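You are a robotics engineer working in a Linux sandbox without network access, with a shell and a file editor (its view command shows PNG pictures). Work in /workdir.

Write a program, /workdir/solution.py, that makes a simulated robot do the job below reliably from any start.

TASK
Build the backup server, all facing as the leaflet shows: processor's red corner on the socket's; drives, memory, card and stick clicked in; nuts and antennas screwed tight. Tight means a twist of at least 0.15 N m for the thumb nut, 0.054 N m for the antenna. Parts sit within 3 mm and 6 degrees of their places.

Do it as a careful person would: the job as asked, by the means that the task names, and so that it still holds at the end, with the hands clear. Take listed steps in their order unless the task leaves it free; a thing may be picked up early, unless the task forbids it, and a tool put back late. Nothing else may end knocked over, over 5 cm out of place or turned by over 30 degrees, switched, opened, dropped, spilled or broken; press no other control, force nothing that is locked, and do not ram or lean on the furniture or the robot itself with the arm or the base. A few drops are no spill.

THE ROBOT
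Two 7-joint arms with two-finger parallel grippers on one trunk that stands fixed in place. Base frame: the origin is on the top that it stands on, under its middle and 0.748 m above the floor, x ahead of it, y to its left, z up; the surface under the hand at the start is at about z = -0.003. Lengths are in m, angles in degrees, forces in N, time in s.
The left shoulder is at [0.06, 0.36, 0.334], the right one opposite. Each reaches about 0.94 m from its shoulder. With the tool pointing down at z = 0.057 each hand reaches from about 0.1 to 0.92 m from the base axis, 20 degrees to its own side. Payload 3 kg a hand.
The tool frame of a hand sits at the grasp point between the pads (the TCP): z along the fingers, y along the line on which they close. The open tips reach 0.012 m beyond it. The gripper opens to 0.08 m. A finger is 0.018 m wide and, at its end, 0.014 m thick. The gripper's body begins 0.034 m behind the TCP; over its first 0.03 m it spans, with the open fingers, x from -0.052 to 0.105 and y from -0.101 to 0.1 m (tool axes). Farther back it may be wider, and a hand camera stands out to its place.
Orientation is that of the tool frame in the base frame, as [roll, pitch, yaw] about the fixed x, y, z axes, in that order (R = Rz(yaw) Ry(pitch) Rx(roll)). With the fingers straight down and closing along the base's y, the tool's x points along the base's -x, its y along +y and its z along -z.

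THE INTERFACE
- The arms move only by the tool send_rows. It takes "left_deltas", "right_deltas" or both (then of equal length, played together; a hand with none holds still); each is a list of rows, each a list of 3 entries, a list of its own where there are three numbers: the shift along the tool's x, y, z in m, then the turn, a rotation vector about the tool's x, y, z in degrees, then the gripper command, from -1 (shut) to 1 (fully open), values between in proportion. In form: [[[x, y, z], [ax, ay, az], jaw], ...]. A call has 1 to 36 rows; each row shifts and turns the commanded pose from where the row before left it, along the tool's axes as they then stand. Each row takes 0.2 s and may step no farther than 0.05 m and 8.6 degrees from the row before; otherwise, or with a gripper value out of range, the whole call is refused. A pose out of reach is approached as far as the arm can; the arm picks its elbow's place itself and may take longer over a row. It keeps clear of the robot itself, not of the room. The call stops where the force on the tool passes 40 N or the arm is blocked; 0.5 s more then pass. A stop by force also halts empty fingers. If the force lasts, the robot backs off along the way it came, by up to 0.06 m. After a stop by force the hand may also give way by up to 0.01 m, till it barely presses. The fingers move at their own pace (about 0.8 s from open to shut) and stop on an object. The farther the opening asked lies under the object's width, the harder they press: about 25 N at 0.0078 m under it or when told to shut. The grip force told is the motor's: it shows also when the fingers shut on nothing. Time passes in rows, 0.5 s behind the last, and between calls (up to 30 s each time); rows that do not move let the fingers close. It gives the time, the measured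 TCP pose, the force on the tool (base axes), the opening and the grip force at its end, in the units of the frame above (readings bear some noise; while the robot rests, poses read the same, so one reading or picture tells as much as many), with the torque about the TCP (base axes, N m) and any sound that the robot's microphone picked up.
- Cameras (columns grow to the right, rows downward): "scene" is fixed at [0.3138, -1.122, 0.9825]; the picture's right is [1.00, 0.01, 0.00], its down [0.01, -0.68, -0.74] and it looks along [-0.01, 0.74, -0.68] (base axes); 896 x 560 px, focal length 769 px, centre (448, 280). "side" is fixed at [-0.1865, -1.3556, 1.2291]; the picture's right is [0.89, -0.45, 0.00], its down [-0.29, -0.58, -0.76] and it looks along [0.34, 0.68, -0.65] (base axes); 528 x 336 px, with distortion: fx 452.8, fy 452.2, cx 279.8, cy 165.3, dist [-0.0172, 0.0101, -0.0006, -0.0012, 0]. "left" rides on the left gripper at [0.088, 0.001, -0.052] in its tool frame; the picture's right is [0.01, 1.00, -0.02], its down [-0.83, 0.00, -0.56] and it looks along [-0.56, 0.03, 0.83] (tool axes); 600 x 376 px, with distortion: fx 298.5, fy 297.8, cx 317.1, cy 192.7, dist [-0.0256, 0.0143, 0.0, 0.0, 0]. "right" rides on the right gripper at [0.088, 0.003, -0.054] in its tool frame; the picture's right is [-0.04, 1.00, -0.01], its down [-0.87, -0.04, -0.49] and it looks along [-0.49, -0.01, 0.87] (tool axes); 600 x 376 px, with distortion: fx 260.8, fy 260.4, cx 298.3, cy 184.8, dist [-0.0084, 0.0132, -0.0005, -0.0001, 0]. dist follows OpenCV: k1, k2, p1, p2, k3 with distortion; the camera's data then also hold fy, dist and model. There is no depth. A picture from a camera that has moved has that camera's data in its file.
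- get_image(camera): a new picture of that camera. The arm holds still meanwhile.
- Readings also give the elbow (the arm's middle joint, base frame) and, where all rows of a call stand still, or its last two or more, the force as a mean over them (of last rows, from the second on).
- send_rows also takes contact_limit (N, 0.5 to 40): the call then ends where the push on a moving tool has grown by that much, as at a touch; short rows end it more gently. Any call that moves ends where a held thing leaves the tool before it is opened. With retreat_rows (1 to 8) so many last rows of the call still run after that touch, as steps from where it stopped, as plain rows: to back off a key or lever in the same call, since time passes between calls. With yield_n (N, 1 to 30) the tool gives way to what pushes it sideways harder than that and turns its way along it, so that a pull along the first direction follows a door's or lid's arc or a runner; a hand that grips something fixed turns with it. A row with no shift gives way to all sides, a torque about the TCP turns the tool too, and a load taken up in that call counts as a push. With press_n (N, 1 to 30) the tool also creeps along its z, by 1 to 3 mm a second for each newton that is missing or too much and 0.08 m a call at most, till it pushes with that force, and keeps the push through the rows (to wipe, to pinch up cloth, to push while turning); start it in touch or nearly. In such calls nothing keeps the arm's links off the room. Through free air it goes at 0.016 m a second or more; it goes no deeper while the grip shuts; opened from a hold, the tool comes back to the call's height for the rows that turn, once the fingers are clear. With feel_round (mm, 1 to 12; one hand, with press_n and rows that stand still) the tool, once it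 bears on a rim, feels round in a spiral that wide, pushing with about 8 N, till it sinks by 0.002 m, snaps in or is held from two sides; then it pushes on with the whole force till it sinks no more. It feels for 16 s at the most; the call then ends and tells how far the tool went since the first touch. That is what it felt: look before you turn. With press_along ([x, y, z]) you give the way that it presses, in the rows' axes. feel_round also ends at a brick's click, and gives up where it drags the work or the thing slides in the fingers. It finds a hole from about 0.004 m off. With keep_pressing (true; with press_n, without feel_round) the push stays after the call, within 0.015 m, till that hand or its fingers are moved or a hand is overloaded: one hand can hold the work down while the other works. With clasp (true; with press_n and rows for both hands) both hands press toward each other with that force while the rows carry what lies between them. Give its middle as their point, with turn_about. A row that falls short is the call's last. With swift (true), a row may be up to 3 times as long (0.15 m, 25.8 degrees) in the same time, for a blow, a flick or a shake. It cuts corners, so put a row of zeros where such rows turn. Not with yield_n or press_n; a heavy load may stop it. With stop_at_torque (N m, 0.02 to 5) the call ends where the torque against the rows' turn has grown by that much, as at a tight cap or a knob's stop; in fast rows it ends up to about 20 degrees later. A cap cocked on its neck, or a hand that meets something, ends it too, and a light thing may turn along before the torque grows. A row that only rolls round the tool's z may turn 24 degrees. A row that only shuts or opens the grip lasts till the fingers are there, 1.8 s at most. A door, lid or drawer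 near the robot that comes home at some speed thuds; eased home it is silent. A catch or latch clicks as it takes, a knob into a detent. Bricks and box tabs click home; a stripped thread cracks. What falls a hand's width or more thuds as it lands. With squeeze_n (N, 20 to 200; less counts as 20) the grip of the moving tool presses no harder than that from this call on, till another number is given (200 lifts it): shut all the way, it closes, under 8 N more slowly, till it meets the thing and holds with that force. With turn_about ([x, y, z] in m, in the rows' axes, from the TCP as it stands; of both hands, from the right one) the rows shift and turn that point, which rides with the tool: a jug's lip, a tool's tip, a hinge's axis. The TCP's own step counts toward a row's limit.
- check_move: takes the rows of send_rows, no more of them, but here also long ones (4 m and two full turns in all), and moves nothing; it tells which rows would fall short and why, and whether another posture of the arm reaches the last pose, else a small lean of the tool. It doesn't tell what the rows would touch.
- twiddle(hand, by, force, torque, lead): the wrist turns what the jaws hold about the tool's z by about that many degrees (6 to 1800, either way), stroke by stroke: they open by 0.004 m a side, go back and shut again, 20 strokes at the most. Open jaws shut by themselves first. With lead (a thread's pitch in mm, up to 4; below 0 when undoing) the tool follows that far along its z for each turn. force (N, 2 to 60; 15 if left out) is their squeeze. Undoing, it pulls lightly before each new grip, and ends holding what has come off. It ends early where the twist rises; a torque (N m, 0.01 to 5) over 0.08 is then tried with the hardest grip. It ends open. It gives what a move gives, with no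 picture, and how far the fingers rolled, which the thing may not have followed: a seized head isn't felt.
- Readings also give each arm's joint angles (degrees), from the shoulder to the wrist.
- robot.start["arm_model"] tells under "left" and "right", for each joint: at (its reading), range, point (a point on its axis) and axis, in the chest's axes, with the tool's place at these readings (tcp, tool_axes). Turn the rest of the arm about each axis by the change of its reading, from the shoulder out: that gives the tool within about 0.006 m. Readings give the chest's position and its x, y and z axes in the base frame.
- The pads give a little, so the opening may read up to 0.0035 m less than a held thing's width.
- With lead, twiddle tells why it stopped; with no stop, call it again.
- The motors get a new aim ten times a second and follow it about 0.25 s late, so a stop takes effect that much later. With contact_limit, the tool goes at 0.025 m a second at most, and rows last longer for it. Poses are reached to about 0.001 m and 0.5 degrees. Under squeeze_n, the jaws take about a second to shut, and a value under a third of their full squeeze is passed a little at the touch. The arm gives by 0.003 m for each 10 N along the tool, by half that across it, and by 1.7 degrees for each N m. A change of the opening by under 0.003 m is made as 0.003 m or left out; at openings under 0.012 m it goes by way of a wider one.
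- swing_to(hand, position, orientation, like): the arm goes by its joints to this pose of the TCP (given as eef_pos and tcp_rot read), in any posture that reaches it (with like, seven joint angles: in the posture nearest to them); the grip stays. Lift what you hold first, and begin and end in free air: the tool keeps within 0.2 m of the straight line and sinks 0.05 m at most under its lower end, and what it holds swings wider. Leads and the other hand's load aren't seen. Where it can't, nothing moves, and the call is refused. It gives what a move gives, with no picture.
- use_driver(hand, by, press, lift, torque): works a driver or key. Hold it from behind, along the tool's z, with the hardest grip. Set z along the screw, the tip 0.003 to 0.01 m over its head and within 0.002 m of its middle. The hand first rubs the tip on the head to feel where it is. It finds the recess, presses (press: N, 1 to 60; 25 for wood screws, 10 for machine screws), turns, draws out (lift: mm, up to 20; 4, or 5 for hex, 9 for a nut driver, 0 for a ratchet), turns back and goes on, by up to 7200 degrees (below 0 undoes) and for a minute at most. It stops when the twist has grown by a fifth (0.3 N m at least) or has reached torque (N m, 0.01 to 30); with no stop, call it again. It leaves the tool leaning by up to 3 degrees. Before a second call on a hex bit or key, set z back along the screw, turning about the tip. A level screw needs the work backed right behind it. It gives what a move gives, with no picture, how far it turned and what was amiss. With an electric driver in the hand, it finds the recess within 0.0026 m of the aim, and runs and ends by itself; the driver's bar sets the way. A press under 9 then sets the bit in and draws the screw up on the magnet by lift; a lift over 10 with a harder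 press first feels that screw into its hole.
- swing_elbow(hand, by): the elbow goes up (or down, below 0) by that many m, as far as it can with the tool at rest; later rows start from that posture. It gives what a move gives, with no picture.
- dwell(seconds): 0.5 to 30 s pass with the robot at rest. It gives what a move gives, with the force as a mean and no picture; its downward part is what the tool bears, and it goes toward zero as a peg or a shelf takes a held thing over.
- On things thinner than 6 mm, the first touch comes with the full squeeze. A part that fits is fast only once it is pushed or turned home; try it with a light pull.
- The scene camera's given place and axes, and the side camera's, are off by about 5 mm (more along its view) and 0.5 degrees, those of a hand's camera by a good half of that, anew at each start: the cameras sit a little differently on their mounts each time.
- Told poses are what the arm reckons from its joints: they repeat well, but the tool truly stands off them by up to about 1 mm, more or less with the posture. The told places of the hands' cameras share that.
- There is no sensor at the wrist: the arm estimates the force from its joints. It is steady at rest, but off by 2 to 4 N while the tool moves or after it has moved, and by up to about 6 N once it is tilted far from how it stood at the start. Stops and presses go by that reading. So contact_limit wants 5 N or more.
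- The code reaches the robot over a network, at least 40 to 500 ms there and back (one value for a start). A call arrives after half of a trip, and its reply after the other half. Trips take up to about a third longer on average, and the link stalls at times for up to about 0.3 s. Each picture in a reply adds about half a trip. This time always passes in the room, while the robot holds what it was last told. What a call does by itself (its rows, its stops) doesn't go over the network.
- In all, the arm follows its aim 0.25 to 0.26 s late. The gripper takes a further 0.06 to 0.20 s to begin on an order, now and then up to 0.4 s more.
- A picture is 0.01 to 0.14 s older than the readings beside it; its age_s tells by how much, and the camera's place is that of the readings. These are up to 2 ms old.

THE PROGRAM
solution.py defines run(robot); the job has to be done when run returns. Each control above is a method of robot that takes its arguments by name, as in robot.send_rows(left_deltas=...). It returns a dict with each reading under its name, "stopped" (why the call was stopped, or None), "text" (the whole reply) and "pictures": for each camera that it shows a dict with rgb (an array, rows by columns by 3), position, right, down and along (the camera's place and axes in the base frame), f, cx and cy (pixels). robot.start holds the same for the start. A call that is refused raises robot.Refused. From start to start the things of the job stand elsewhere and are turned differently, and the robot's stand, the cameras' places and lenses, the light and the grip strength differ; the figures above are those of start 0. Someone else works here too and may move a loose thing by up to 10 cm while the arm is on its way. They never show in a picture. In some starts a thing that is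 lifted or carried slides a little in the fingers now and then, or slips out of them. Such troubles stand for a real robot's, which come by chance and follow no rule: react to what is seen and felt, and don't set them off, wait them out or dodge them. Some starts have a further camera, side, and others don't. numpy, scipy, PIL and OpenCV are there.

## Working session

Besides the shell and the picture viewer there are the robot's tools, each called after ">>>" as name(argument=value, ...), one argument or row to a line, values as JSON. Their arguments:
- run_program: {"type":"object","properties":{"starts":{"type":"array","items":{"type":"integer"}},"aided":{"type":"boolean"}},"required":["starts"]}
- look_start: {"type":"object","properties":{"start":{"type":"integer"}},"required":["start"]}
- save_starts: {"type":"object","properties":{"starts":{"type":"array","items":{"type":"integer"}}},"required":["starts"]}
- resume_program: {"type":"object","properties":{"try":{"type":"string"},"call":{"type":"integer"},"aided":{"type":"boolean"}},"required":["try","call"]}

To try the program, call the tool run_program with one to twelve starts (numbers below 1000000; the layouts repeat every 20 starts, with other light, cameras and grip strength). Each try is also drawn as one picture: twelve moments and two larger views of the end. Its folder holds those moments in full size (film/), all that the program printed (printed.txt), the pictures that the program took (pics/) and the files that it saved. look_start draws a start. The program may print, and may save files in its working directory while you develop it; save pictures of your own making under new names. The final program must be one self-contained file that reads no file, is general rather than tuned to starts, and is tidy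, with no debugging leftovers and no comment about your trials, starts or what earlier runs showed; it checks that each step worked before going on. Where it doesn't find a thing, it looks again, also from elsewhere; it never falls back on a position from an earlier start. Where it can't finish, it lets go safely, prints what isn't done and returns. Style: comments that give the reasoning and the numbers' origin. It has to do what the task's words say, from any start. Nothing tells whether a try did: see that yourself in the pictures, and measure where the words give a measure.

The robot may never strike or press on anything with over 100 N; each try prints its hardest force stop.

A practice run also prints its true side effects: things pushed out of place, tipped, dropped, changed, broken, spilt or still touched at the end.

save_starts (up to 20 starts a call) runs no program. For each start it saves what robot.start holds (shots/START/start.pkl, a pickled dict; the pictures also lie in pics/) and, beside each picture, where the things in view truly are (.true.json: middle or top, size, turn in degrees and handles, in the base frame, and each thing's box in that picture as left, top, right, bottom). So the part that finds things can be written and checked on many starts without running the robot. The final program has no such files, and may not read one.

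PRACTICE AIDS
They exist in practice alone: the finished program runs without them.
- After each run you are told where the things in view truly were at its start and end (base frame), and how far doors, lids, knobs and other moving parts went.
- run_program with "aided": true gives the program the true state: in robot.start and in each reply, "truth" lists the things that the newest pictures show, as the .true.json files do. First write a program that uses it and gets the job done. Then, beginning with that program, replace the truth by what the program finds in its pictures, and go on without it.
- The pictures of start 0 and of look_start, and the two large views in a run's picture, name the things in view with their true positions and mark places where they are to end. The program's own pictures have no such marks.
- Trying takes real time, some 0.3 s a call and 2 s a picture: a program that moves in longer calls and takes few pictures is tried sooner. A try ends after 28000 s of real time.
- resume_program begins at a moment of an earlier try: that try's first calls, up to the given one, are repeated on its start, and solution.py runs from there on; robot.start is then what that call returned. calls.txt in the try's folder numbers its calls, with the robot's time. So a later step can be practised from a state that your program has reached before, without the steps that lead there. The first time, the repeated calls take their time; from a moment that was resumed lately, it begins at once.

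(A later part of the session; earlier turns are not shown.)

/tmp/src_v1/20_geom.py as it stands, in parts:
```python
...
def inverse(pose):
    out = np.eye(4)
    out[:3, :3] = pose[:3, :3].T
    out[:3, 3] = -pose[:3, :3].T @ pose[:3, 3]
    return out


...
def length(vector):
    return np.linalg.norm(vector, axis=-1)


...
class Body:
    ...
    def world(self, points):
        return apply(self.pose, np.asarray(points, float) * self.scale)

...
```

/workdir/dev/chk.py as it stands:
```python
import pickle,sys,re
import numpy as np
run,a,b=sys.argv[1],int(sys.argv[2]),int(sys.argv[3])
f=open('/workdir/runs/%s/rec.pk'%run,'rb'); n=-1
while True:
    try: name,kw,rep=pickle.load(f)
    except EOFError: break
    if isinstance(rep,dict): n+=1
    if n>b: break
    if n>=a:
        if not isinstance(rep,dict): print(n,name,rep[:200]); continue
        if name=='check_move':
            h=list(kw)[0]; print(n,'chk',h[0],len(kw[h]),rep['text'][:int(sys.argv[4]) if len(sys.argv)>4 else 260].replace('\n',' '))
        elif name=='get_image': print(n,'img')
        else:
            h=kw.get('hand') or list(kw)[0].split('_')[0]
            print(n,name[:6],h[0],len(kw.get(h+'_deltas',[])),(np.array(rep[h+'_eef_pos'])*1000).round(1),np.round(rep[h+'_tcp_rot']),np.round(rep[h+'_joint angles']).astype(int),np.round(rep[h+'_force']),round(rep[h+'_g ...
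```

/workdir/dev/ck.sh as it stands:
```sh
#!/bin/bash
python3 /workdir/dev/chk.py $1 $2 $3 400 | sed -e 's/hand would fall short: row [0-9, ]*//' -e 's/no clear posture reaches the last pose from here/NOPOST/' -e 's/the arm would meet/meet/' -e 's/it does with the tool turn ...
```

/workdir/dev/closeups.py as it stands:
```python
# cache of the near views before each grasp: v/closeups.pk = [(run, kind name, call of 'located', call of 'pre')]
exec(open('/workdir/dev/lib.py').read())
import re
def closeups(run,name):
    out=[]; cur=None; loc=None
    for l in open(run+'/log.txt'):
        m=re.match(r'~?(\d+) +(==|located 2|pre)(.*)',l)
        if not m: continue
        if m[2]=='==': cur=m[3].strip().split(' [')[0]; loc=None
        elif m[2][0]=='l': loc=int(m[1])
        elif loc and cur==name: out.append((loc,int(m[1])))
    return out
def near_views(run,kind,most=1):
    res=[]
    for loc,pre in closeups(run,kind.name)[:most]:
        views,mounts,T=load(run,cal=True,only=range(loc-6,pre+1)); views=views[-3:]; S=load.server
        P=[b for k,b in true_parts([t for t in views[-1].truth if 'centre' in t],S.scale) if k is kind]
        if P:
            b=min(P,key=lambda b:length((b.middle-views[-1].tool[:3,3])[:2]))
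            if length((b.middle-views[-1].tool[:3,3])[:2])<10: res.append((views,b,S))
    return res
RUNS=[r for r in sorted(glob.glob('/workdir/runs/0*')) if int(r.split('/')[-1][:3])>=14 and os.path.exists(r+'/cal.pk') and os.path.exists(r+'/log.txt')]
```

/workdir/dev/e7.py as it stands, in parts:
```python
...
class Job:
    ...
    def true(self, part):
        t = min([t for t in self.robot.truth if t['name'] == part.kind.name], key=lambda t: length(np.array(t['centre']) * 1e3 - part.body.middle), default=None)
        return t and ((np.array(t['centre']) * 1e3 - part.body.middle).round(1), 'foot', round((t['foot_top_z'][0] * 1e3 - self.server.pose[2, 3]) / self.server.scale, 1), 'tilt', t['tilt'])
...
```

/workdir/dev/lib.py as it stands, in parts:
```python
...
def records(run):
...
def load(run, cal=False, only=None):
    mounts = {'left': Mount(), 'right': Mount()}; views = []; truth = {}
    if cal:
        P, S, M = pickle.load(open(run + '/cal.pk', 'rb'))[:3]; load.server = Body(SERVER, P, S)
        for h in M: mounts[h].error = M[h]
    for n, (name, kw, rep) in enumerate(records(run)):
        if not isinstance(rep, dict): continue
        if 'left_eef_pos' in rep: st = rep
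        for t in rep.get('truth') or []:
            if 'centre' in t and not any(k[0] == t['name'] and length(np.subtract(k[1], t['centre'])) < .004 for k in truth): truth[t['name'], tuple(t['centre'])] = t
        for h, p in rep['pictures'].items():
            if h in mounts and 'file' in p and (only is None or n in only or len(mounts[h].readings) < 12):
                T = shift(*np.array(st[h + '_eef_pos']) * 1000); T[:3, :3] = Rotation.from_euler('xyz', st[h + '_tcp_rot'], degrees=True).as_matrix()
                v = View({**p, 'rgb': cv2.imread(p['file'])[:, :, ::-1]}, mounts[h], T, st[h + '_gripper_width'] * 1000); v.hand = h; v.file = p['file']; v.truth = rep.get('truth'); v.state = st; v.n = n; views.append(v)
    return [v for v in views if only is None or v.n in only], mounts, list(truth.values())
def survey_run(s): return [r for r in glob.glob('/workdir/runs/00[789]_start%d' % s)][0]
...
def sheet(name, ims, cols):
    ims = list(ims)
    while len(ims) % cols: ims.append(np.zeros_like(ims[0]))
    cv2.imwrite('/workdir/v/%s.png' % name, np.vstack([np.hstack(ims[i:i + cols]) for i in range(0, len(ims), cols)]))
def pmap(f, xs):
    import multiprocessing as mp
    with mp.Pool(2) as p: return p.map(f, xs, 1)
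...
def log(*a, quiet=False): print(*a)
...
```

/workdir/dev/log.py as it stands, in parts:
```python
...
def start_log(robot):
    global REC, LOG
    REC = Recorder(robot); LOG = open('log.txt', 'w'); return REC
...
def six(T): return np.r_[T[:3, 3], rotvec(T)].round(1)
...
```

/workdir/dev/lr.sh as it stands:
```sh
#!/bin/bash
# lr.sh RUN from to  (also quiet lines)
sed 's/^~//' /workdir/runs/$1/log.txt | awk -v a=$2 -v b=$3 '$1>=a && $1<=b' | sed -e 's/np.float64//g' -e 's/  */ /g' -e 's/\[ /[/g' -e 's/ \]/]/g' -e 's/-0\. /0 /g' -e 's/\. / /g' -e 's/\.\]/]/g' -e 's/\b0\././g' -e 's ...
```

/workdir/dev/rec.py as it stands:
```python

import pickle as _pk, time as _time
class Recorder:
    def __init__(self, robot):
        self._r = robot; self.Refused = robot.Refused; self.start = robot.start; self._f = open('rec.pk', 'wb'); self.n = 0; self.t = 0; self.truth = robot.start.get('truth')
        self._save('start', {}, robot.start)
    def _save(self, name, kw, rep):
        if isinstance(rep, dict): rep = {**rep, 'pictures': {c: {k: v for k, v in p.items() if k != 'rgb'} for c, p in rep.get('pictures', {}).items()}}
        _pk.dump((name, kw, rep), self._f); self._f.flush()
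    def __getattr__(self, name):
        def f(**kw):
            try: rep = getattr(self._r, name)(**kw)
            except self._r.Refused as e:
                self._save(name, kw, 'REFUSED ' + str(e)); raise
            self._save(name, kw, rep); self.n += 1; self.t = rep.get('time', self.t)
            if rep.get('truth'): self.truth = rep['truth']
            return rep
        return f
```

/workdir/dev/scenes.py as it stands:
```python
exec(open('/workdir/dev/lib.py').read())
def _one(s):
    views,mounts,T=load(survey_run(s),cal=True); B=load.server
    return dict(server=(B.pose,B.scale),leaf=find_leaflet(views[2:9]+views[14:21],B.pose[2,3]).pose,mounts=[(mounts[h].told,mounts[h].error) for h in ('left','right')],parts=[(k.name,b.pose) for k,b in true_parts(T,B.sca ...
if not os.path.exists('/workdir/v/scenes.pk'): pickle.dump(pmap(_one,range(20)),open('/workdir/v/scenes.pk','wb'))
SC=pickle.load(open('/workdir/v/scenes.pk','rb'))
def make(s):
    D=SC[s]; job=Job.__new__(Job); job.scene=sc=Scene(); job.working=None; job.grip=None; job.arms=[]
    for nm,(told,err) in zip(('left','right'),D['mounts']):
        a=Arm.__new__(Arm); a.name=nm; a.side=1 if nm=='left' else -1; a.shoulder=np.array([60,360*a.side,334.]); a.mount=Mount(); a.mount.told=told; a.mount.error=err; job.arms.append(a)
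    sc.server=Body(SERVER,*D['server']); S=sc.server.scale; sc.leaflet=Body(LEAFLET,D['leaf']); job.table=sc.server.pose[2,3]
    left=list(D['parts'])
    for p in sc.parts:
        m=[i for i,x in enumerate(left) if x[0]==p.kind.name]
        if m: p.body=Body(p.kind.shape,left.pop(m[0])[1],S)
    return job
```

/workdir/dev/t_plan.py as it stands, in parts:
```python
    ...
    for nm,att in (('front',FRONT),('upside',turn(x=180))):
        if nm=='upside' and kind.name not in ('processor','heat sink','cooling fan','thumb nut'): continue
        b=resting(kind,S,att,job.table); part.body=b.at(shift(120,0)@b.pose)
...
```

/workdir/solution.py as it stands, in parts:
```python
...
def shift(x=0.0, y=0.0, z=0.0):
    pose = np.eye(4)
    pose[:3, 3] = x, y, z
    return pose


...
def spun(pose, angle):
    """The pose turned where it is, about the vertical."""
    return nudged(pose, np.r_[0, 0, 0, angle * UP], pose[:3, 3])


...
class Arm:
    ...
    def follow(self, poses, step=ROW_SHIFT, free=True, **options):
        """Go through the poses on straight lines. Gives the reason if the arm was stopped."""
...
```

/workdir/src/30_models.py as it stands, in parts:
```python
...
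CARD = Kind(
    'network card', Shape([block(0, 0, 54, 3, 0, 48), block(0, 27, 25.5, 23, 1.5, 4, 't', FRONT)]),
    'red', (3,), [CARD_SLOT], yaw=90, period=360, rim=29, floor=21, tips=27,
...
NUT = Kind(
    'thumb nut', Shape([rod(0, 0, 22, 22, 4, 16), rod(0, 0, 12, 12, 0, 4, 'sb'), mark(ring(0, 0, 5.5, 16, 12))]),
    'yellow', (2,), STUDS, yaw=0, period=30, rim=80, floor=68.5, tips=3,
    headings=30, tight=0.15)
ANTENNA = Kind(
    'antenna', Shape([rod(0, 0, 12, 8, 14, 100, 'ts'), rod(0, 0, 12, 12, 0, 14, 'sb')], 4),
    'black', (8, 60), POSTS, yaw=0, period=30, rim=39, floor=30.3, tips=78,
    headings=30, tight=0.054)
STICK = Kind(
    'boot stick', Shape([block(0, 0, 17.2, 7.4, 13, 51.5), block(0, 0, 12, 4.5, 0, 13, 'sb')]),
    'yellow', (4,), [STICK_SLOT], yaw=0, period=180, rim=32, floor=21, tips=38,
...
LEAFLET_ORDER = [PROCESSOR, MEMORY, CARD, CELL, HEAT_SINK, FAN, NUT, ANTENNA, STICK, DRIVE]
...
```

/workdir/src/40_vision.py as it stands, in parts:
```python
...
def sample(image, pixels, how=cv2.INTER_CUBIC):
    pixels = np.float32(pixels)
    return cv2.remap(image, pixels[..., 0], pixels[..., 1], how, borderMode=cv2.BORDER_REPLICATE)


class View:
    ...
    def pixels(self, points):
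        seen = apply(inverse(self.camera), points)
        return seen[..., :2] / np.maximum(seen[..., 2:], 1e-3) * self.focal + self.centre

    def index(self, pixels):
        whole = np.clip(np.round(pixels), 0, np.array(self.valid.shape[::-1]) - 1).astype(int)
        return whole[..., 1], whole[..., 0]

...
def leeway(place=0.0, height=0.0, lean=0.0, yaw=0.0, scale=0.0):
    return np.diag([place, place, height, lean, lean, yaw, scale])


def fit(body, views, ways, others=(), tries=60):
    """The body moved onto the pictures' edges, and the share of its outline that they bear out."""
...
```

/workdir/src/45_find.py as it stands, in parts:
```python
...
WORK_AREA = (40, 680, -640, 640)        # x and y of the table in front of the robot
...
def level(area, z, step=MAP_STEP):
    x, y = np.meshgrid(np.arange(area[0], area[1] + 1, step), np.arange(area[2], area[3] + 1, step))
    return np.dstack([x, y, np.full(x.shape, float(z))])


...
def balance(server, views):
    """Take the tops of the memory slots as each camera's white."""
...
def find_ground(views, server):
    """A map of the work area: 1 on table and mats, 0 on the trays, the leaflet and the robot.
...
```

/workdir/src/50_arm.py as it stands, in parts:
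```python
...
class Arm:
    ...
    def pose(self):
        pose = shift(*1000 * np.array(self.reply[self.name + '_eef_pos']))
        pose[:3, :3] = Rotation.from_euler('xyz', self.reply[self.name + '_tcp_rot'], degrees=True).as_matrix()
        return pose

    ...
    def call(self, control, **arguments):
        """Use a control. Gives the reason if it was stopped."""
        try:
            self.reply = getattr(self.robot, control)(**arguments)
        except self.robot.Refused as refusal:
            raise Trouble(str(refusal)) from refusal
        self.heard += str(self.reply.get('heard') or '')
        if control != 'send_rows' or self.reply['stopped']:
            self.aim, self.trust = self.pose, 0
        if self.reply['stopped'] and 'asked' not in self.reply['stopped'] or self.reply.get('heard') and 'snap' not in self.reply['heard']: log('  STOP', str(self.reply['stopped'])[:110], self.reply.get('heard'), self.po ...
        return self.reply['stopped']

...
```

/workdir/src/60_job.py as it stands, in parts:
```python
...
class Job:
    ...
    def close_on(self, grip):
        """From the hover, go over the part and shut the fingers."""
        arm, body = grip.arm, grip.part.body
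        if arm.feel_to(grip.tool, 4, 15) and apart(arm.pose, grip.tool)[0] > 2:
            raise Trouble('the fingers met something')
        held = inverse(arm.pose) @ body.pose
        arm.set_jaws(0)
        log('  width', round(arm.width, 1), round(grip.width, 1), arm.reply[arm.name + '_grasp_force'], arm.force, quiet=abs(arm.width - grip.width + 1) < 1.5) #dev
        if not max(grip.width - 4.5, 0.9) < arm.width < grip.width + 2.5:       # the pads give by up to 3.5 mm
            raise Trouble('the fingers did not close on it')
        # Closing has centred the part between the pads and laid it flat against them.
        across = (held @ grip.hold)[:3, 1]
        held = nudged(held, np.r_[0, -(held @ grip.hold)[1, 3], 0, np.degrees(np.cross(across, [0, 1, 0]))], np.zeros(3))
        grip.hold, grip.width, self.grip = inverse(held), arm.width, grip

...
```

```bash
cd /workdir && python3 - <<'E'
exec(open('/workdir/dev/lib.py').read())
for run,name,a,b in (('015_start33','boot stick',356,500),('016_start33','cooling fan',1026,1060),('016_start33','antenna',1541,1700),('016_start33','network card',505,530)):
    R=records('runs/'+run); seen=[]
    for n in range(a,min(b,len(R))):
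        for t in (R[n][2].get('truth') or [] if isinstance(R[n][2],dict) else []):
            if t['name']==name:
                k=(np.round(np.array(t['centre'])*1e3).astype(int).tolist(),t['yaw'],t['tilt'])
                if not any(length(np.subtract(k[0],s[0]))<3 for s in seen): seen.append(k); print(name,n,k)
E
dev/lr.sh 016_start33 1026 1060 110 | grep -v held | head -8; dev/lr.sh 016_start33 1541 1766 120 | grep -vE 'held \[|server [12]' | head -32; dev/ck.sh 016_start33 1757 1763 150
```

```text
boot stick 356 ([366, -519, 33], -69.0, 0)
boot stick 357 ([366, -519, 52], -69.0, 0)
boot stick 358 ([354, -307, 21], -17.0, 79)
boot stick 359 ([351, -305, 9], -19.0, 73)
cooling fan 1026 ([431, 231, 13], -87.0, 0)
cooling fan 1059 ([430, 231, 32], -87.0, 0)
antenna 1541 ([547, -421, 58], -171.0, 0)
network card 505 ([305, -506, 31], -173.0, 1)
network card 514 ([306, -505, 49], -173.0, 3)
network card 515 ([349, -166, 178], -149.0, 2)
network card 517 ([350, -168, 70], -149.0, 6)
network card 519 ([350, -168, 65], -149.0, 6)
network card 520 ([350, -168, 54], -149.0, 6)
network card 521 ([350, -168, 59], -149.0, 6)
network card 523 ([349, -167, 49], -148.0, 6)
1027 == cooling fan None 1301s
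1045 found cooling fan .68 (array([.62, .68]), '[-.7 -.5 1.6]')
1053 located 2 [-.1 .1 1.1 .7 -.1 .1] .78 [-.6 -.5 .5] 
1056 pre .72 [-.6 -.5 .5]
1058 width 50.2 51.0 31.2 [1 -1.8 -1.3]
1541 STOP  29 (right hand): the held thing left the tool; the commanded pose is now the measured one thud [323 -214 245]
1541 TROUBLE  29 (right hand): the held thing left the tool; the commanded pose
1542 == antenna None 2565s
1560 found antenna .3 None
1616 found antenna .51 (array([.35, .51]), '[44.7 47.6 12.9]')
1619 pick (28, (9.6)) right w 12 lean 0 [.1 6.1 21.3 69.3 69.3 -69.3]
1625 located 2 [0 0 0 0 0 0] .3 [44.7 47.6 12.9] 
1625 MOVED antenna [44.7 47.6 12.9]
1625 MOVED processor [10.1 502.8 196.6] y28 t7
1643 found antenna .51 (array([.29, .52]), '[44.8 48.6 14.3]')
1643 found processor .5 (array([.22, .58]), '[510.2 2 -181.7] y114 t7')
1644 pick (24, (3.2)) right w 12 lean 0 [.1 6.1 28.8 69.3 69.3 -69.3]
1650 located 2 [0 0 0 0 0 0] .26 [44.8 48.6 14.3] 
1650 MOVED antenna [44.8 48.6 14.3]
1650 MOVED processor [510.2 2 -181.7] y114 t7
1668 found antenna .45 (array([.27, .47]), '[-48.2 52.8 -43.2]')
1668 found processor .47 (array([.24, .52]), '[-504.4 2 179.4] y-66 t7')
1669 pick (15, (8.7)) right w 11 lean 0 [.1 6.1 51.3 69.3 69.3 -69.3]
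1675 located 2 [-1.7 .7 .6 -.1 0 -1.3] .41 [-47.7 50.9 -43.7] 
1678 pre .31 [-47.7 50.9 -43.7]
1679 TROUBLE the fingers met something
1682 == antenna [599 -459 6] 2713s
1683 pick (15, (9.7)) right w 11 lean 1 [.1 6.1 51.3 69.3 69.3 -69.3]
1691 located 2 [0 0 0 0 0 0] .26 [-47.7 50.9 -43.7] 
1691 MOVED antenna [-47.7 50.9 -43.7]
1691 MOVED processor [-504.4 2 179.4] y-66 t7
1709 found antenna .51 (array([.26, .54]), '[-48.3 52.6 -52.5]')
1709 found processor .42 (array([.18, .54]), '[-504.5 2.3 184.6] y-66 t7')
1710 pick (15, (17.0)) right w 11 lean 0 [.1 6.1 51.3 69.3 69.3 -69.3]
1716 located 2 [0 0 0 0 0 0] .33 [-48.3 52.6 -52.5] 
1716 MOVED antenna [-48.3 52.6 -52.5]
1716 MOVED antenna [.6 .4 1.5]
1757 send_r r 2 [322.6 -214.2 122.7] [-180 -0 -117] [53 -16 -31 173 -22 22 -19] [-2 -4 8] 8.4 
1758 send_r r 2 [322.6 -214.2 122.7] [-180 -0 -117] [53 -16 -31 173 -22 22 -19] [-0 -3 2] 8.4 
1759 twiddl r 0 [321.9 -214.3 121.8] [-180 0 39] [-36 -62 86 167 80 64 120] [-0 -2 0] 8.8 room for the strokes 
1760 send_r r 1 [321.9 -214.3 121.8] [-180 0 39] [-36 -62 86 167 80 64 120] [-0 -2 0] 8.8 
1761 send_r r 1 [321.9 -214.3 121.8] [-180 0 39] [-36 -62 87 167 80 64 120] [-0 -2 0] 14.8 
1762 send_r r 10 [321.9 -214.3 121.8] [-180 0 39] [-36 -62 87 167 80 64 120] [-0 -2 0] 14.8 
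1763 send_r r 1 [321.9 -214.3 121.8] [-180 0 39] [-36 -62 87 167 80 64 120] [-0 -2 0] 14.8 
```

```bash
cd /workdir && ls runs/016_start33; cat > /tmp/t.py <<'E'
exec(open('/workdir/dev/scenes.py').read())
for run in sorted(glob.glob('/workdir/runs/01[2-6]_*')):
    if not os.path.exists(run+'/rec.pk'): continue
    f=open(run+'/rec.pk','rb'); last=None
    while True:
        try: name,kw,rep=pickle.load(f)
        except Exception: break
        if not isinstance(rep,dict): continue
        if name=='twiddle' and last!='twiddle':
            h=kw['hand']; p=np.array(st[h+'_eef_pos'])*1e3; r=length(p[:2]-[60,360 if h=='left' else -360])
            key=(run,round(r/10))
            if key!=globals().get('lk'): print(run[-11:],round(r),np.round(st[h+'_joint angles']).astype(int),np.round(rep[h+'_joint angles']).astype(int),rep.get('fingers rolled'),rep.get('strokes'),round(rep['time']-st['time']),(rep['stopped'] or '')[:30])
            lk=key
        if 'left_eef_pos' in rep: st=rep
        last=name
for s in range(20):
    job=make(s); sc=job.scene; o='%2d'%s
    for k in (NUT,ANTENNA):
        own=job.arms[k is ANTENNA]; far=job.arms[k is NUT]
        o+=' | '+' '.join('%d/%d'%tuple(length((sc.server.world([*pl,0])-a.shoulder)[:2]) for a in (own,far)) for pl in k.places)+' from '+' '.join('%d'%length((p.body.middle-far.shoulder)[:2]) for p in sc.parts if p.kind is k and p.body)
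    print(o)
E
python3 /tmp/t.py | sed 's/  */ /g'
```

```text
cal.pk
calls.txt
film
film.png
log.txt
pics
printed.txt
rec.pk
solution.py
/012_start7 322 [-70 4 109 169 -18 13 -13] [-58 24 85 163 -60 28 -40] 440.0 4 36 the arm was blocked (arm near 
/012_start7 373 [-27 19 70 157 -49 24 -10] [-23 17 67 157 -47 22 -22] 190.0 2 21 the grip shut on nothing
/012_start7 448 [ 35 7 10 148 -3 26 -83] [ 31 8 14 148 -4 25 38] 1057.0 8 72 the twist at the wrist rose to
015_start21 667 [ 67 40 -13 99 12 42 -40] [ 18 51 44 97 -44 51 -188] 1080.0 7 63 
015_start21 423 [ -2 4 51 152 -8 26 -35] [ 25 4 25 152 -6 25 94] 1030.0 7 66 
015_start21 488 [ 14 15 41 139 -20 30 -21] [ 43 12 13 140 -7 29 102] 1030.0 7 67 
015_start33 631 [115 40 -47 116 -3 28 82] [114 39 -46 116 -5 27 79] 2.0 2 11 the twist at the wrist rose to
015_start33 221 [ -30 12 45 150 6 79 -168] [ -28 11 44 151 7 79 -157] 1.0 1 14 the grip shut on nothing
016_start26 478 [ 75 19 -31 141 22 25 -62] [ -16 28 52 138 -46 32 -195] 1080.0 7 62 
016_start26 532 [ 28 24 26 130 -22 30 -21] [ 82 24 -24 130 22 30 118] 1070.0 7 64 
016_start26 423 [ 75 4 -9 152 1 25 -57] [ 40 4 26 152 -5 24 -31] 961.0 8 70 the twist at the wrist rose to
016_start26 435 [ 56 5 21 150 -5 26 -42] [ 39 7 36 150 -10 25 -26] 966.0 9 78 the twist at the wrist rose to
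016_start33 527 [ 53 21 -3 132 3 28 -40] [ -6 37 53 128 -50 40 -195] 1090.0 7 61 
016_start33 519 [ 20 25 35 132 -28 30 20] [ -7 42 62 129 -57 44 -192] 1130.0 7 62 
016_start33 300 [ 53 -16 -31 173 -22 22 -19] [-36 -62 86 167 80 64 120] 179.0 8 47 the arm has no room for the st
016_start39 406 [ 13 3 22 155 -3 22 -43] [ 23 3 13 155 -4 22 99] 1040.0 7 63 
016_start39 582 [ 87 29 -31 120 24 38 -59] [ 45 25 11 120 -8 35 -57] 377.0 7 48 the twist at the wrist rose to
 0 | 524/273 552/320 from 587 664 | 456/510 515/566 from 832 915
 1 | 667/417 606/450 from 656 617 | 423/475 488/408 from 798
 2 | 345/393 368/414 from 676 658 | 538/330 575/388 from 739 826
 3 | 427/330 477/331 from 638 633 | 445/487 472/557 from 769
 4 | 369/542 389/475 from 665 708 | 409/509 337/546 from 753 811
 5 | 520/538 468/497 from 586 570 | 373/490 338/452 from 807 879
 6 | 478/544 407/531 from 652 698 | 422/375 435/312 from 701
 7 | 323/545 372/473 from 715 683 | 447/510 383/571 from 730
 8 | 601/443 556/384 from 547 576 | 248/613 188/588 from 887
 9 | 378/362 386/402 from 720 699 | 539/316 593/365 from 704
10 | 415/335 472/326 from 618 684 | 443/494 467/572 from 795
11 | 451/299 496/301 from 553 522 | 412/498 439/563 from 803 878
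12 | 370/417 387/469 from 736 785 | 605/332 667/389 from 644
13 | 524/467 519/395 from 579 650 | 300/631 218/647 from 856
14 | 628/252 561/290 from 584 647 | 291/460 362/385 from 792
15 | 488/535 432/497 from 607 666 | 370/454 344/416 from 775
16 | 417/324 450/337 from 604 691 | 458/425 492/484 from 775
17 | 573/248 588/306 from 526 644 | 426/525 490/564 from 855 922
18 | 545/512 500/459 from 654 581 | 332/547 278/521 from 787
19 | 416/385 486/343 from 648 | 405/580 393/657 from 827
```

```bash
cd /workdir && cat runs/016_start33/printed.txt | cut -c1-300 | tail -5; ls runs/016_start33/film | head -20 | tr '\n' ' '; dev/ck.sh 016_start33 511 516 120; python3 - <<'E'
exec(open('/workdir/dev/lib.py').read())
R=records('runs/016_start33'); seen=[]
print({t['name'] for r in R if isinstance(r[2],dict) for t in r[2].get('truth') or []})
for n in list(range(1534,1545))+list(range(1700,len(R))):
    for t in (R[n][2].get('truth') or [] if isinstance(R[n][2],dict) else []):
        if t['name']=='antenna':
            k=(np.round(np.array(t['centre'])*1e3).astype(int).tolist(),t['yaw'],t['tilt'])
            if not any(length(np.subtract(k[0],s[0]))<5 for s in seen): seen.append(k); print(n,k)
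E
```

```text
While leaving off: row 1 steps farther than a row can; nothing moved
While leaving off: row 1 steps farther than a row can; nothing moved
While leaving off: row 1 steps farther than a row can; nothing moved
While leaving off: row 1 steps farther than a row can; nothing moved
Not done: cooling fan, hard drive, hard drive, hard drive, hard drive, boot stick, antenna, antenna, processor, thumb nut
00_0s.png 01_48s.png 02_163s.png 03_266s.png 04_412s.png 05_778s.png 06_957s.png 07_1309s.png 08_1610s.png 09_2075s.png 10_2877s.png 11_3053s.png 512 send_r r 8 [304.9 -505.6 48.3] [-177 19 -83] [15 10 -44 164 55 30 -178] [1 -2 3] 17.2 
513 send_r r 1 [304.4 -505.7 48.3] [-177 19 -83] [15 10 -44 164 53 30 -177] [-0 -2 3] 5.0 
514 send_r r 5 [305 -505.1 66.7] [-177 20 -82] [16 3 -48 166 41 29 -168] [2 2 -4] 5.0 
515 send_r r 27 [348.3 -166 195.9] [-180 20 -58] [38 -20 -11 163 25 41 -114] [2 -3 1] 4.8 thud
{'heat sink', 'cooling fan', 'hard drive', 'processor', 'backup server', 'thumb nut', 'antenna', 'memory module', 'network card', 'coin cell', 'boot stick'}
1534 ([547, -421, 58], -171.0, 0)
1748 ([546, -420, 77], -171.0, 0)
1749 ([322, -214, 206], -138.0, 0)
1751 ([322, -214, 108], -138.0, 0)
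1753 ([322, -214, 102], -138.0, 0)
1754 ([322, -214, 88], -138.0, 0)
1759 ([322, -214, 83], 46.0, 0)
```

```bash
cd /workdir && python3 - <<'E'
import cv2,numpy as np
a=[cv2.imread('runs/016_start33/film/'+f) for f in ('02_163s.png','11_3053s.png')]; print(a[0].shape)
cv2.imwrite('v/a.png',np.hstack([x[100:,130:780] for x in a]))
E
```

```text
(400, 640, 3)
```

View /workdir/v/a.png

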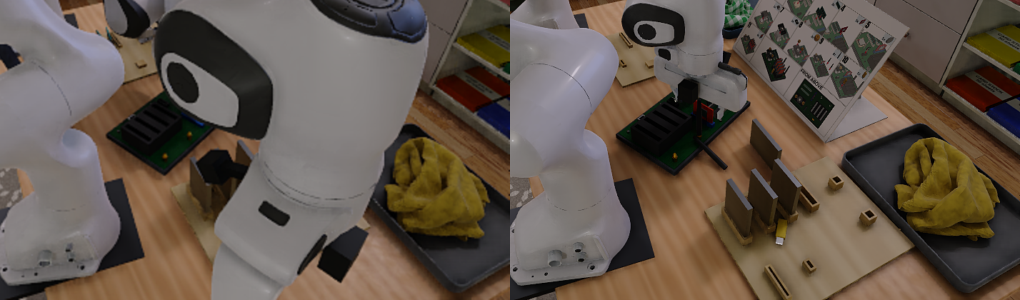

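```bash
cd /workdir && cat > dev/moves.py <<'E'
exec(open('/workdir/dev/lib.py').read())
R=records('/workdir/runs/'+sys.argv[1]); a,b=int(sys.argv[2]),int(sys.argv[3])
for name in sys.argv[4:]:
    seen=[]
    for n in range(a,min(b,len(R))):
        for t in (R[n][2].get('truth') or [] if isinstance(R[n][2],dict) else []):
            if name in t['name']:
                k=(np.round(np.array(t['centre'])*1e3).astype(int).tolist(),int(t['yaw']),t['tilt'])
                m=[s for s in seen if length(np.subtract(k[0],s[0][0]))<3]
                if m: m[0][2]=n
                else: seen.append([k,n,n])
    print(name,' '.join('%d-%d:%s y%d t%d;'%(s[1],s[2],str(s[0][0]).replace(' ',''),*s[0][1:]) for s in seen[:14]))
E
python3 dev/moves.py 016_start33 0 2300 stick drive; dev/lr.sh 016_start33 498 516 100
```

```text
stick 0-513:[364,-519,33] y-70 t0; 514-514:[365,-516,50] y-69 t5; 515-2298:[391,-484,11] y-35 t90;
drive 0-513:[288,-380,58] y7 t0; 0-513:[339,-374,58] y7 t0; 0-513:[389,-368,58] y7 t0; 0-513:[457,-358,58] y7 t0; 514-514:[287,-376,62] y7 t5; 514-514:[338,-370,62] y7 t5; 514-514:[389,-364,62] y7 t5; 514-514:[456,-353,62] y7 t5; 515-2298:[317,-444,58] y9 t0; 515-2298:[368,-437,58] y9 t0; 515-2298:[419,-429,58] y9 t0; 515-2298:[445,-296,34] y7 t90;
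500 == network card [305 -507 30] 670s
508 located 2 [-.1 2.4 .5 3.1 -.6 -.4] .62 [-.3 -.7 .2] y1 t1 [1.36, .22]
511 pre .56 [-.3 -.7 .2] y1 t1
513 width 5.0 5.5 30.9 [-.4 -2.1 2.9]
515 STOP None thud [348 -166 196]
516 held [1.4 .2 -2.2 .3 -7 -0] .5 .7 true [-.2 .6 -.4] y-1 t2 SLID
516 server 1 [-.4 -.1 -.2 0 0 -.1] .69
```

```bash
cd /workdir && cat > dev/lifts.py <<'E'
exec(open('/workdir/dev/lib.py').read())
F=[]
for run in sys.argv[1:]:
    f=open(run+'/rec.pk','rb'); R=[]
    while True:
        try: r=pickle.load(f)
        except Exception: break
        if isinstance(r[2],dict): R.append(r)
    for n in range(2,len(R)):
        if all(R[k][0]=='send_rows' for k in (n-2,n-1,n)):
            h=list(R[n][1])[0].split('_')[0]; a,b,c=(R[k][2] for k in (n-2,n-1,n))
            if a[h+'_grasp_force']<5 and b[h+'_grasp_force']>15 and c[h+'_eef_pos'][2]-b[h+'_eef_pos'][2]>.008 and b[h+'_gripper_width']>.001:
                p=np.array(b[h+'_eef_pos']); oth=[(length(np.subtract(t['centre'],u['centre']))*1e3,u['tilt']-t['tilt'],t['name'],length(np.subtract(t['centre'],p)[:2])) for t,u in zip(b['truth'],c['truth']) if 'centre' in t]
                me=min(oth,key=lambda o:o[3]); mv=max([o for o in oth if o is not me],default=(0,0))
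                F.append(c[h+'_force'][2])
                if mv[0]>1.5 or c[h+'_force'][2]<-3.3: print(run[-11:],n,me[2],'moved %.0f tilt %d'%mv[:2],b[h+'_force'],c[h+'_force'],c[h+'_ft_torque'])
print(len(F),np.percentile(F,[0,5,25,50,75,100]))
E
python3 dev/lifts.py runs/01[456]_* | cut -c1-150
```

```text
015_start33 188 network card moved 2 tilt 0 [-1.5, -1.1, 2.0] [2.4, -1.1, 1.1] [-0.13, 0.3, 0.09]
016_start31 712 coin cell moved 19 tilt 73 [0.0, 2.4, -0.1] [3.3, 2.1, -2.4] [-0.17, 0.28, -0.11]
016_start31 1392 heat sink moved 21 tilt 0 [0.9, -1.7, 0.6] [1.2, -1.8, 1.5] [0.31, 0.38, 0.03]
016_start33 514 network card moved 17 tilt 5 [-0.4, -2.1, 2.9] [1.5, 2.1, -3.9] [-0.15, 0.36, 0.28]
016_start33 1095 heat sink moved 20 tilt 0 [-0.3, -1.4, 0.1] [-0.8, -2.7, 1.2] [0.15, 0.01, 0.04]
016_start33 1192 heat sink moved 20 tilt 0 [0.3, -1.1, 2.1] [-0.8, -0.6, -0.7] [0.01, -0.02, 0.0]
016_start33 1342 heat sink moved 20 tilt 0 [1.5, 0.7, 1.9] [0.0, -1.6, 0.4] [0.11, 0.14, -0.16]
016_start39 517 heat sink moved 20 tilt 0 [-0.9, -0.6, 0.8] [-0.9, -0.4, -0.7] [0.11, -0.13, -0.02]
113 [-3.9  -2.44 -1.2  -0.5   0.4   3.2 ]
```

```bash
cd /workdir && python3 dev/moves.py 016_start31 700 720 memory proc
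cat > dev/surveys.py <<'E'
exec(open('/workdir/dev/lib.py').read())
SURVEYS=[survey_run(s) for s in range(20)]+[r for r in sorted(glob.glob('/workdir/runs/0*')) if int(r.split('/')[-1][:3])>=15 and os.path.exists(r+'/cal.pk')]
def survey_of(run):
    old=int(run.split('/')[-1][:3])<10
    if old: views,mounts,T=load(run,cal=True); vs=views[2:9]+views[14:21]
    else:
        n=int([l for l in open(run+'/log.txt') if 'leaflet' in l][0].split()[0]); views,mounts,_=load(run,cal=True,only=range(n+1)); vs=views[4:22]; T=[]
        for v in views:
            for t in v.truth or []:
                if 'centre' in t and not any(k['name']==t['name'] and length(np.subtract(k['centre'],t['centre']))<.004 for k in T): T.append(t)
    balance(load.server,views[2:]); return vs,load.server,T
E
cat > /tmp/t.py <<'E'
exec(open('/workdir/dev/surveys.py').read())
def one(run):
    vs,B,T=survey_of(run); grid=level(WORK_AREA,B.pose[2,3]+4)
    px=[v.pixels(grid) for v in vs]; val=np.array([v.valid[v.index(p)] for v,p in zip(vs,px)])
    rgb=np.array([sample(v.rgb,p,cv2.INTER_LINEAR)/v.mount.white*170 for v,p in zip(vs,px)]); rgb[~val]=np.nan
    import warnings; warnings.simplefilter('ignore')
    return np.nan_to_num(np.nanmedian(rgb,0)).astype(np.float32),find_ground(vs,B),B.pose,[np.array(t['centre'])*1e3 for t in T]
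D=pmap(one,SURVEYS); pickle.dump(D,open('/tmp/maps.pk','wb'))
ims=[]
for run,(rgb,g,_,_) in list(zip(SURVEYS,D))[-9:]:
    im=np.uint8(rgb[:,:,::-1].clip(0,255)).copy(); cv2.drawContours(im,cv2.findContours(g.copy(),cv2.RETR_LIST,cv2.CHAIN_APPROX_NONE)[0],-1,(255,0,255),3)
    im=cv2.resize(im[::-1],None,fx=.45,fy=.45,interpolation=cv2.INTER_AREA); cv2.putText(im,run[-2:],(2,14),0,.5,(255,255,255)); ims.append(im)
sheet('a',ims,9)
E
python3 /tmp/t.py
```

```text
memory 700-711:[118,245,18] y88 t0; 700-719:[231,-18,30] y154 t0; 712-712:[132,245,31] y92 t73; 713-719:[130,232,11] y98 t64;
proc 700-719:[200,-96,21] y-26 t7;
```

View /workdir/v/a.png

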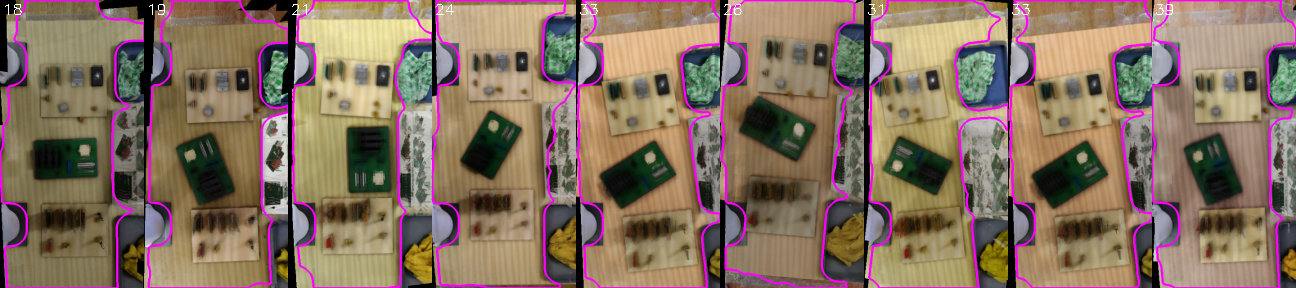

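```bash
cd /workdir && dev/ck.sh 016_start31 707 713 120; python3 dev/moves.py 016_start31 640 1300 cell sink nut | cut -c1-330; grep -n 'found' runs/016_start31/log.txt | head -17 | grep -E 'proc|cell|nut' | cut -c1-110
```

```text
707 send_r r 1 [162 156.5 87.6] [178 6 -80] [20 36 53 132 -51 30 12] [0 4 0] 14.6 
708 send_r r 6 [157.9 160.2 42.2] [-180 -0 -77] [29 42 46 126 -55 36 13] [0 2 1] 14.6 
710 send_r r 5 [157.7 159.8 23.7] [-180 0 -77] [31 44 44 125 -57 35 14] [-0 2 -0] 14.6 
711 send_r r 1 [157.9 159.8 23.7] [-180 0 -77] [31 44 44 125 -57 34 15] [0 2 -0] 2.1 
712 send_r r 5 [158.5 159.9 42.7] [-180 0 -77] [29 41 46 126 -54 36 13] [3 2 -2] 2.1 
713 send_r r 27 [249.4 -133.7 171.8] [-180 -0 -116] [-83 44 120 170 -52 50 21] [-0 2 0] 2.1 
cell 640-711:[158,160,12] y11 t0; 712-712:[158,161,31] y13 t1; 713-913:[250,-133,160] y-25 t1; 715-915:[250,-133,48] y-25 t1; 717-916:[250,-133,42] y-25 t1; 718-929:[250,-134,31] y-26 t1; 719-922:[249,-133,35] y-26 t1; 746-911:[249,-134,72] y-26 t0; 768-768:[250,-131,31] y-26 t1; 793-793:[158,160,37] y14 t1; 794-794:[158,161,19]
sink 640-711:[262,269,16] y-80 t0; 712-712:[263,269,25] y-80 t4; 713-985:[261,256,16] y-79 t0; 986-986:[261,256,36] y-79 t0; 987-1226:[195,-93,162] y-26 t0; 989-1228:[194,-93,98] y-26 t0; 991-1229:[195,-92,92] y-26 t0; 992-1230:[195,-93,79] y-26 t0; 993-1287:[195,-93,61] y-26 t0; 997-1224:[195,-93,58] y-26 t1; 999-1260:[195,-93,
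nut 640-1299:[280,148,10] y-75 t0; 640-711:[291,109,10] y148 t0; 712-712:[280,148,20] y-75 t4; 712-712:[292,109,19] y148 t4; 713-1299:[299,112,11] y152 t47;
14:~97   found processor 0.49 (array([0.3 , 0.49]), '[ -5.7 648.3 256.4] y74 t0')
15:~97   found thumb nut 0.49 (array([0.82, 0.49]), '[ 0.4 -0.8  0.6] y0 t0')
16:~97   found thumb nut 0.49 (array([0.79, 0.49]), '[-0.8 -0.1  0.7] y0 t0')
17:97   found coin cell 0.44 (array([0.51, 0.44]), '[-2.2  0.7  0.7] y1 t0')
22:~125   found processor 0.48 (array([0.29, 0.48]), '[ 669.9   -3.6 -245.7] y101 t0')
```

```bash
cd /workdir && cat > dev/e9.py <<'E'

def run(robot):
    robot = start_log(robot)
    arm = Arm(robot, 'right'); arm.opening = 0
    def state(): print(arm.pose[:3, 3].round(1), arm.force, [(t['name'][:4], round(t['centre'][2] * 1e3), t['tilt']) for t in REC.truth if t['name'] != 'backup server'][:6])
    state(); start = arm.aim
    poses = [shift(z=0.6 * k) @ spun(start, 4.5 * np.sin(k * np.pi / 3)) for k in range(1, 25)]
    for first in range(0, 24, 6):
        arm.follow(poses[first:first + 6], free=False); state()
    arm.follow([shift(z=25) @ start], 5); state()
E
cat src/[1-5]*.py dev/rec.py dev/log.py dev/e9.py > solution.py
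```

```text
(no output)
```

>>> resume_program(
  try="016_start31",
  call=711,
  aided=true,
)

```text
start 31: the program ran to its end; ended at 666 s after 6 calls; force stops 0; side effects: stall basket was pushed out of place; server cell is still touched; picture: runs/017_start31/film.png
truly, at the start (base frame, m): backup server middle [0.279, -0.097, 0.033], turned -26.0 degrees; coin cell middle [0.158, 0.16, 0.012], turned 11.0 degrees; processor middle [0.221, 0.136, 0.014], turned -163.0 degrees; heat sink middle [0.262, 0.269, 0.016], turned -80.0 degrees; cooling fan middle [0.345, 0.283, 0.008], turned -80.0 degrees; hard drive middle [0.203, -0.362, 0.049], turned 3.0 degrees; hard drive middle [0.244, -0.362, 0.049], turned 7.0 degrees; hard drive middle [0.317, -0.35, 0.049], turned 6.0 degrees; hard drive middle [0.384, -0.341, 0.049], turned 10.0 degrees; memory module middle [0.119, 0.245, 0.018], turned 88.0 degrees; memory module middle [0.198, 0.261, 0.018], turned 103.0 degrees; network card middle [0.24, -0.476, 0.025], turned -174.0 degrees; boot stick middle [0.314, -0.457, 0.027], turned -84.0 degrees; thumb nut middle [0.28, 0.148, 0.01], turned -75.0 degrees; antenna middle [0.418, -0.359, 0.049], turned 155.0 degrees; thumb nut middle [0.291, 0.109, 0.01], turned 148.0 degrees
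truly, at the end (base frame, m): backup server middle [0.279, -0.097, 0.033], turned -26.0 degrees; coin cell middle [0.158, 0.161, 0.037], turned 14.0 degrees; processor middle [0.2, -0.096, 0.021], turned -26.0 degrees; heat sink middle [0.261, 0.27, 0.016], turned -79.0 degrees; cooling fan middle [0.344, 0.285, 0.008], turned -80.0 degrees; hard drive middle [0.203, -0.363, 0.049], turned 3.0 degrees; hard drive middle [0.244, -0.362, 0.049], turned 7.0 degrees; hard drive middle [0.317, -0.35, 0.049], turned 6.0 degrees; hard drive middle [0.384, -0.34, 0.049], turned 10.0 degrees; memory module middle [0.117, 0.245, 0.018], turned 89.0 degrees; memory module middle [0.231, -0.018, 0.03], turned 154.0 degrees; network card middle [0.287, -0.059, 0.038], turned -26.0 degrees; boot stick middle [0.314, -0.457, 0.027], turned -83.0 degrees; thumb nut middle [0.28, 0.149, 0.01], turned -75.0 degrees; antenna middle [0.417, -0.358, 0.049], turned 155.0 degrees; thumb nut middle [0.292, 0.11, 0.01], turned 149.0 degrees
[157.7 159.7  23.6] [ 0.   2.4 -0.1] [('coin', 12, 1), ('proc', 21, 7), ('heat', 16, 0), ('cool', 8, 0), ('hard', 49, 0), ('hard', 49, 0)]
[157.5 160.   26.8] [-1.8  0.9  0.2] [('coin', 15, 1), ('proc', 21, 7), ('heat', 16, 0), ('cool', 8, 0), ('hard', 49, 0), ('hard', 49, 0)]
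[157.5 159.8  30.5] [0.  2.8 1.1] [('coin', 19, 1), ('proc', 21, 7), ('heat', 16, 0), ('cool', 8, 0), ('hard', 49, 0), ('hard', 49, 0)]
[157.9 160.2  34.3] [-0.8  1.9  1.8] [('coin', 23, 1), ('proc', 21, 7), ('heat', 16, 0), ('cool', 8, 0), ('hard', 49, 0), ('hard', 49, 0)]
[158.  160.3  38.1] [-0.6  2.9 -1. ] [('coin', 27, 1), ('proc', 21, 7), ('heat', 16, 0), ('cool', 8, 0), ('hard', 49, 0), ('hard', 49, 0)]
[157.9 159.8  48.3] [-0.3  0.7  0.3] [('coin', 37, 1), ('proc', 21, 7), ('heat', 16, 0), ('cool', 8, 0), ('hard', 49, 0), ('hard', 49, 0)]
```

```bash
cd /workdir && cat > dev/pushes.py <<'E'
exec(open('/workdir/dev/lib.py').read())
import re
for run in sys.argv[2:]:
    R=[r for r in records(run) if isinstance(r[2],dict)]; cur=ent=None
    for l in open(run+'/log.txt'):
        m=re.match(r'~?(\d+) +(==|entered|pushed)(.*)',l)
        if not m: continue
        n=int(m[1])
        if m[2]=='==': cur=m[3].split()[0]; ent=None
        elif m[2]=='entered': ent=n
        elif ent and cur[:3] in sys.argv[1]:
            h=list(R[n][1])[0].split('_')[0]; z0=R[n][2][h+'_eef_pos'][2]
            print(run[-2:],cur[:4],' '.join('%.1f/%d%s'%((R[k][2][h+'_eef_pos'][2]-z0)*1e3,R[k][2][h+'_force'][2],'*' if R[k][2].get('heard') else '') for k in range(ent,min(n+1,ent+17))))
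E
python3 dev/pushes.py mem,net,boo,har runs/016_start{39,26,31,33} | awk '!(($2=="hard") && seen[$1]++)'
```

```text
39 memo 5.1/5 2.5/1 2.5/4 2.5/4 2.5/7 2.4/10 2.4/13 2.4/16 2.3/18 2.0/20 0.0/17*
39 memo 4.6/5 2.6/1 2.6/4 2.6/8 2.5/11 2.5/15 2.4/17 1.8/19 1.8/19 0.0/16*
39 netw 5.2/3 3.1/0 3.1/2 3.1/6 3.1/6 3.1/13 2.9/16 2.9/16 2.1/20 0.0/17*
39 hard 31.8/1 8.9/2 0.0/-4* 0.0/-2 0.0/11
26 memo 5.8/5 3.1/0 3.1/0 3.1/3 3.1/6 3.1/9 3.1/12 3.1/16 3.0/19 1.0/16 0.0/16*
26 memo 6.6/4 4.6/0 4.5/2 4.5/7 4.5/9 4.5/12 4.4/15 4.0/18 3.9/19 2.0/17 1.2/18 0.0/17*
26 hard 32.5/0 8.8/-1 0.0/-2* 0.0/0 0.0/0 0.0/4
31 memo 4.9/6 2.2/0 2.2/0 2.2/4 2.2/7 2.2/11 2.2/15 2.2/17 1.2/17 0.0/17*
31 netw 5.2/5 3.2/1 3.3/4 3.3/8 3.2/12 3.2/16 3.0/19 2.1/22 2.0/24 0.6/21 0.0/22*
33 memo 6.1/5 3.5/0 3.5/4 3.5/6 3.5/9 3.5/12 3.4/15 3.3/18 2.3/17 1.9/18 0.0/15*
33 memo 5.7/5 2.9/1 2.9/4 2.9/8 2.8/9 2.7/7 2.6/13 2.5/15 2.5/18 2.4/20 0.5/17 0.0/19*
33 netw 5.3/6 2.5/3 2.5/7 2.5/7 2.5/10 2.5/17 2.5/20 2.3/23 2.3/23 2.0/27 1.6/29 1.1/32 1.0/31 1.0/31 0.9/29 0.5/31 0.3/32
```

```bash
cd /workdir
cat > /tmp/t.py <<'E'
exec(open('/workdir/dev/closeups.py').read())
def one(k):
    kind=LEAFLET_ORDER[k]; out=[]
    for r in RUNS:
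        for views,b,S in near_views(r,kind,min(2,len(kind.places))):
            f,s=fit(b,views,leeway(.7,1.5,.1,1),tries=20)
            out.append([*six(inverse(b.pose)@f.pose)[[0,1,2,5]],s,f.pose[2,3]-S.pose[2,3]-(17.5*S.scale if k==0 else 2+6.4*S.scale),b.pose[2,3]-S.pose[2,3]-(17.5*S.scale if k==0 else 2+6.4*S.scale)])
    out=np.array(out); return '%s %d med %s sd %s'%(kind.name[:6],len(out),np.median(out,0).round(1),out.std(0).round(1))
print('\n'.join(pmap(one,range(10))))
E
python3 /tmp/t.py | sed 's/  */ /g'; python3 - <<'E'
import json,glob,collections,numpy as np,pickle
SC=pickle.load(open('/workdir/v/scenes.pk','rb')); H=collections.defaultdict(list)
for s in range(20):
    for f in glob.glob('/workdir/shots/%d/pics/*.true.json'%s):
        T=json.load(open(f)); T=T if isinstance(T,list) else T.get('things',[])
        for t in T:
            if t.get('tilt',99)<2 and 'foot_top_z' in t: H[t['name']].append((t['foot_top_z'][1]-t['foot_top_z'][0])*1e3/SC[s]['server'][1])
print({k:round(float(np.mean(v)),1) for k,v in H.items()})
E
```

```text
proces 6 med [ 0.2 0.1 -0.3 -0.1 0.6 -0.3 0.3] sd [0.5 0.2 0.7 0.3 0.1 0.6 0.4]
memory 13 med [0. 0.4 0. 0. 0.7 0.2 0. ] sd [ 0.4 0.7 0.4 0.4 0.1 14.7 14.7]
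networ 5 med [ 0.4 1.3 -0.2 -0.1 0.5 -0.2 -0.3] sd [0.3 0.3 0.4 0.3 0.1 0.3 0.4]
coin c 5 med [-0.1 -0.2 -0.2 0.4 0.4 -0.2 -0.3] sd [0.2 0.6 1. 0.3 0. 0.9 0.4]
heat s 6 med [-0.2 -0.4 0.2 0. 0.7 0. -0. ] sd [0.3 0.7 0.3 0.1 0.1 0.2 0.4]
coolin 6 med [ 0.2 0.1 -0.2 0.2 0.7 -0.3 -0. ] sd [0.4 0.3 0.3 0.1 0.1 0.4 0.4]
thumb 5 med [-0.2 -0.1 0. 0.1 0.6 0.1 -0.1] sd [0.4 0.4 0.4 0.2 0.1 0.2 0.4]
antenn 6 med [ 0.3 -0.4 -1. -0.3 0.5 -1.1 0.1] sd [0.4 0.5 1.2 0.3 0.1 1.4 0.3]
boot s 3 med [-0.4 -0.3 -0.1 -0.5 0.5 -0.2 -0.1] sd [0.3 0.3 0.2 0.8 0.1 0.5 0.3]
hard d 10 med [ 0.4 -0. -0.2 0. 0.6 -0.4 -0.1] sd [0.6 0.3 0.4 0.2 0.1 0.4 0.3]
{'backup server': 80.8, 'processor': 5.5, 'heat sink': 28.0, 'cooling fan': 11.9, 'hard drive': 99.9, 'memory module': 32.0, 'network card': 48.0, 'boot stick': 52.0, 'thumb nut': 15.9, 'antenna': 99.9, 'coin cell': 20.2}
```

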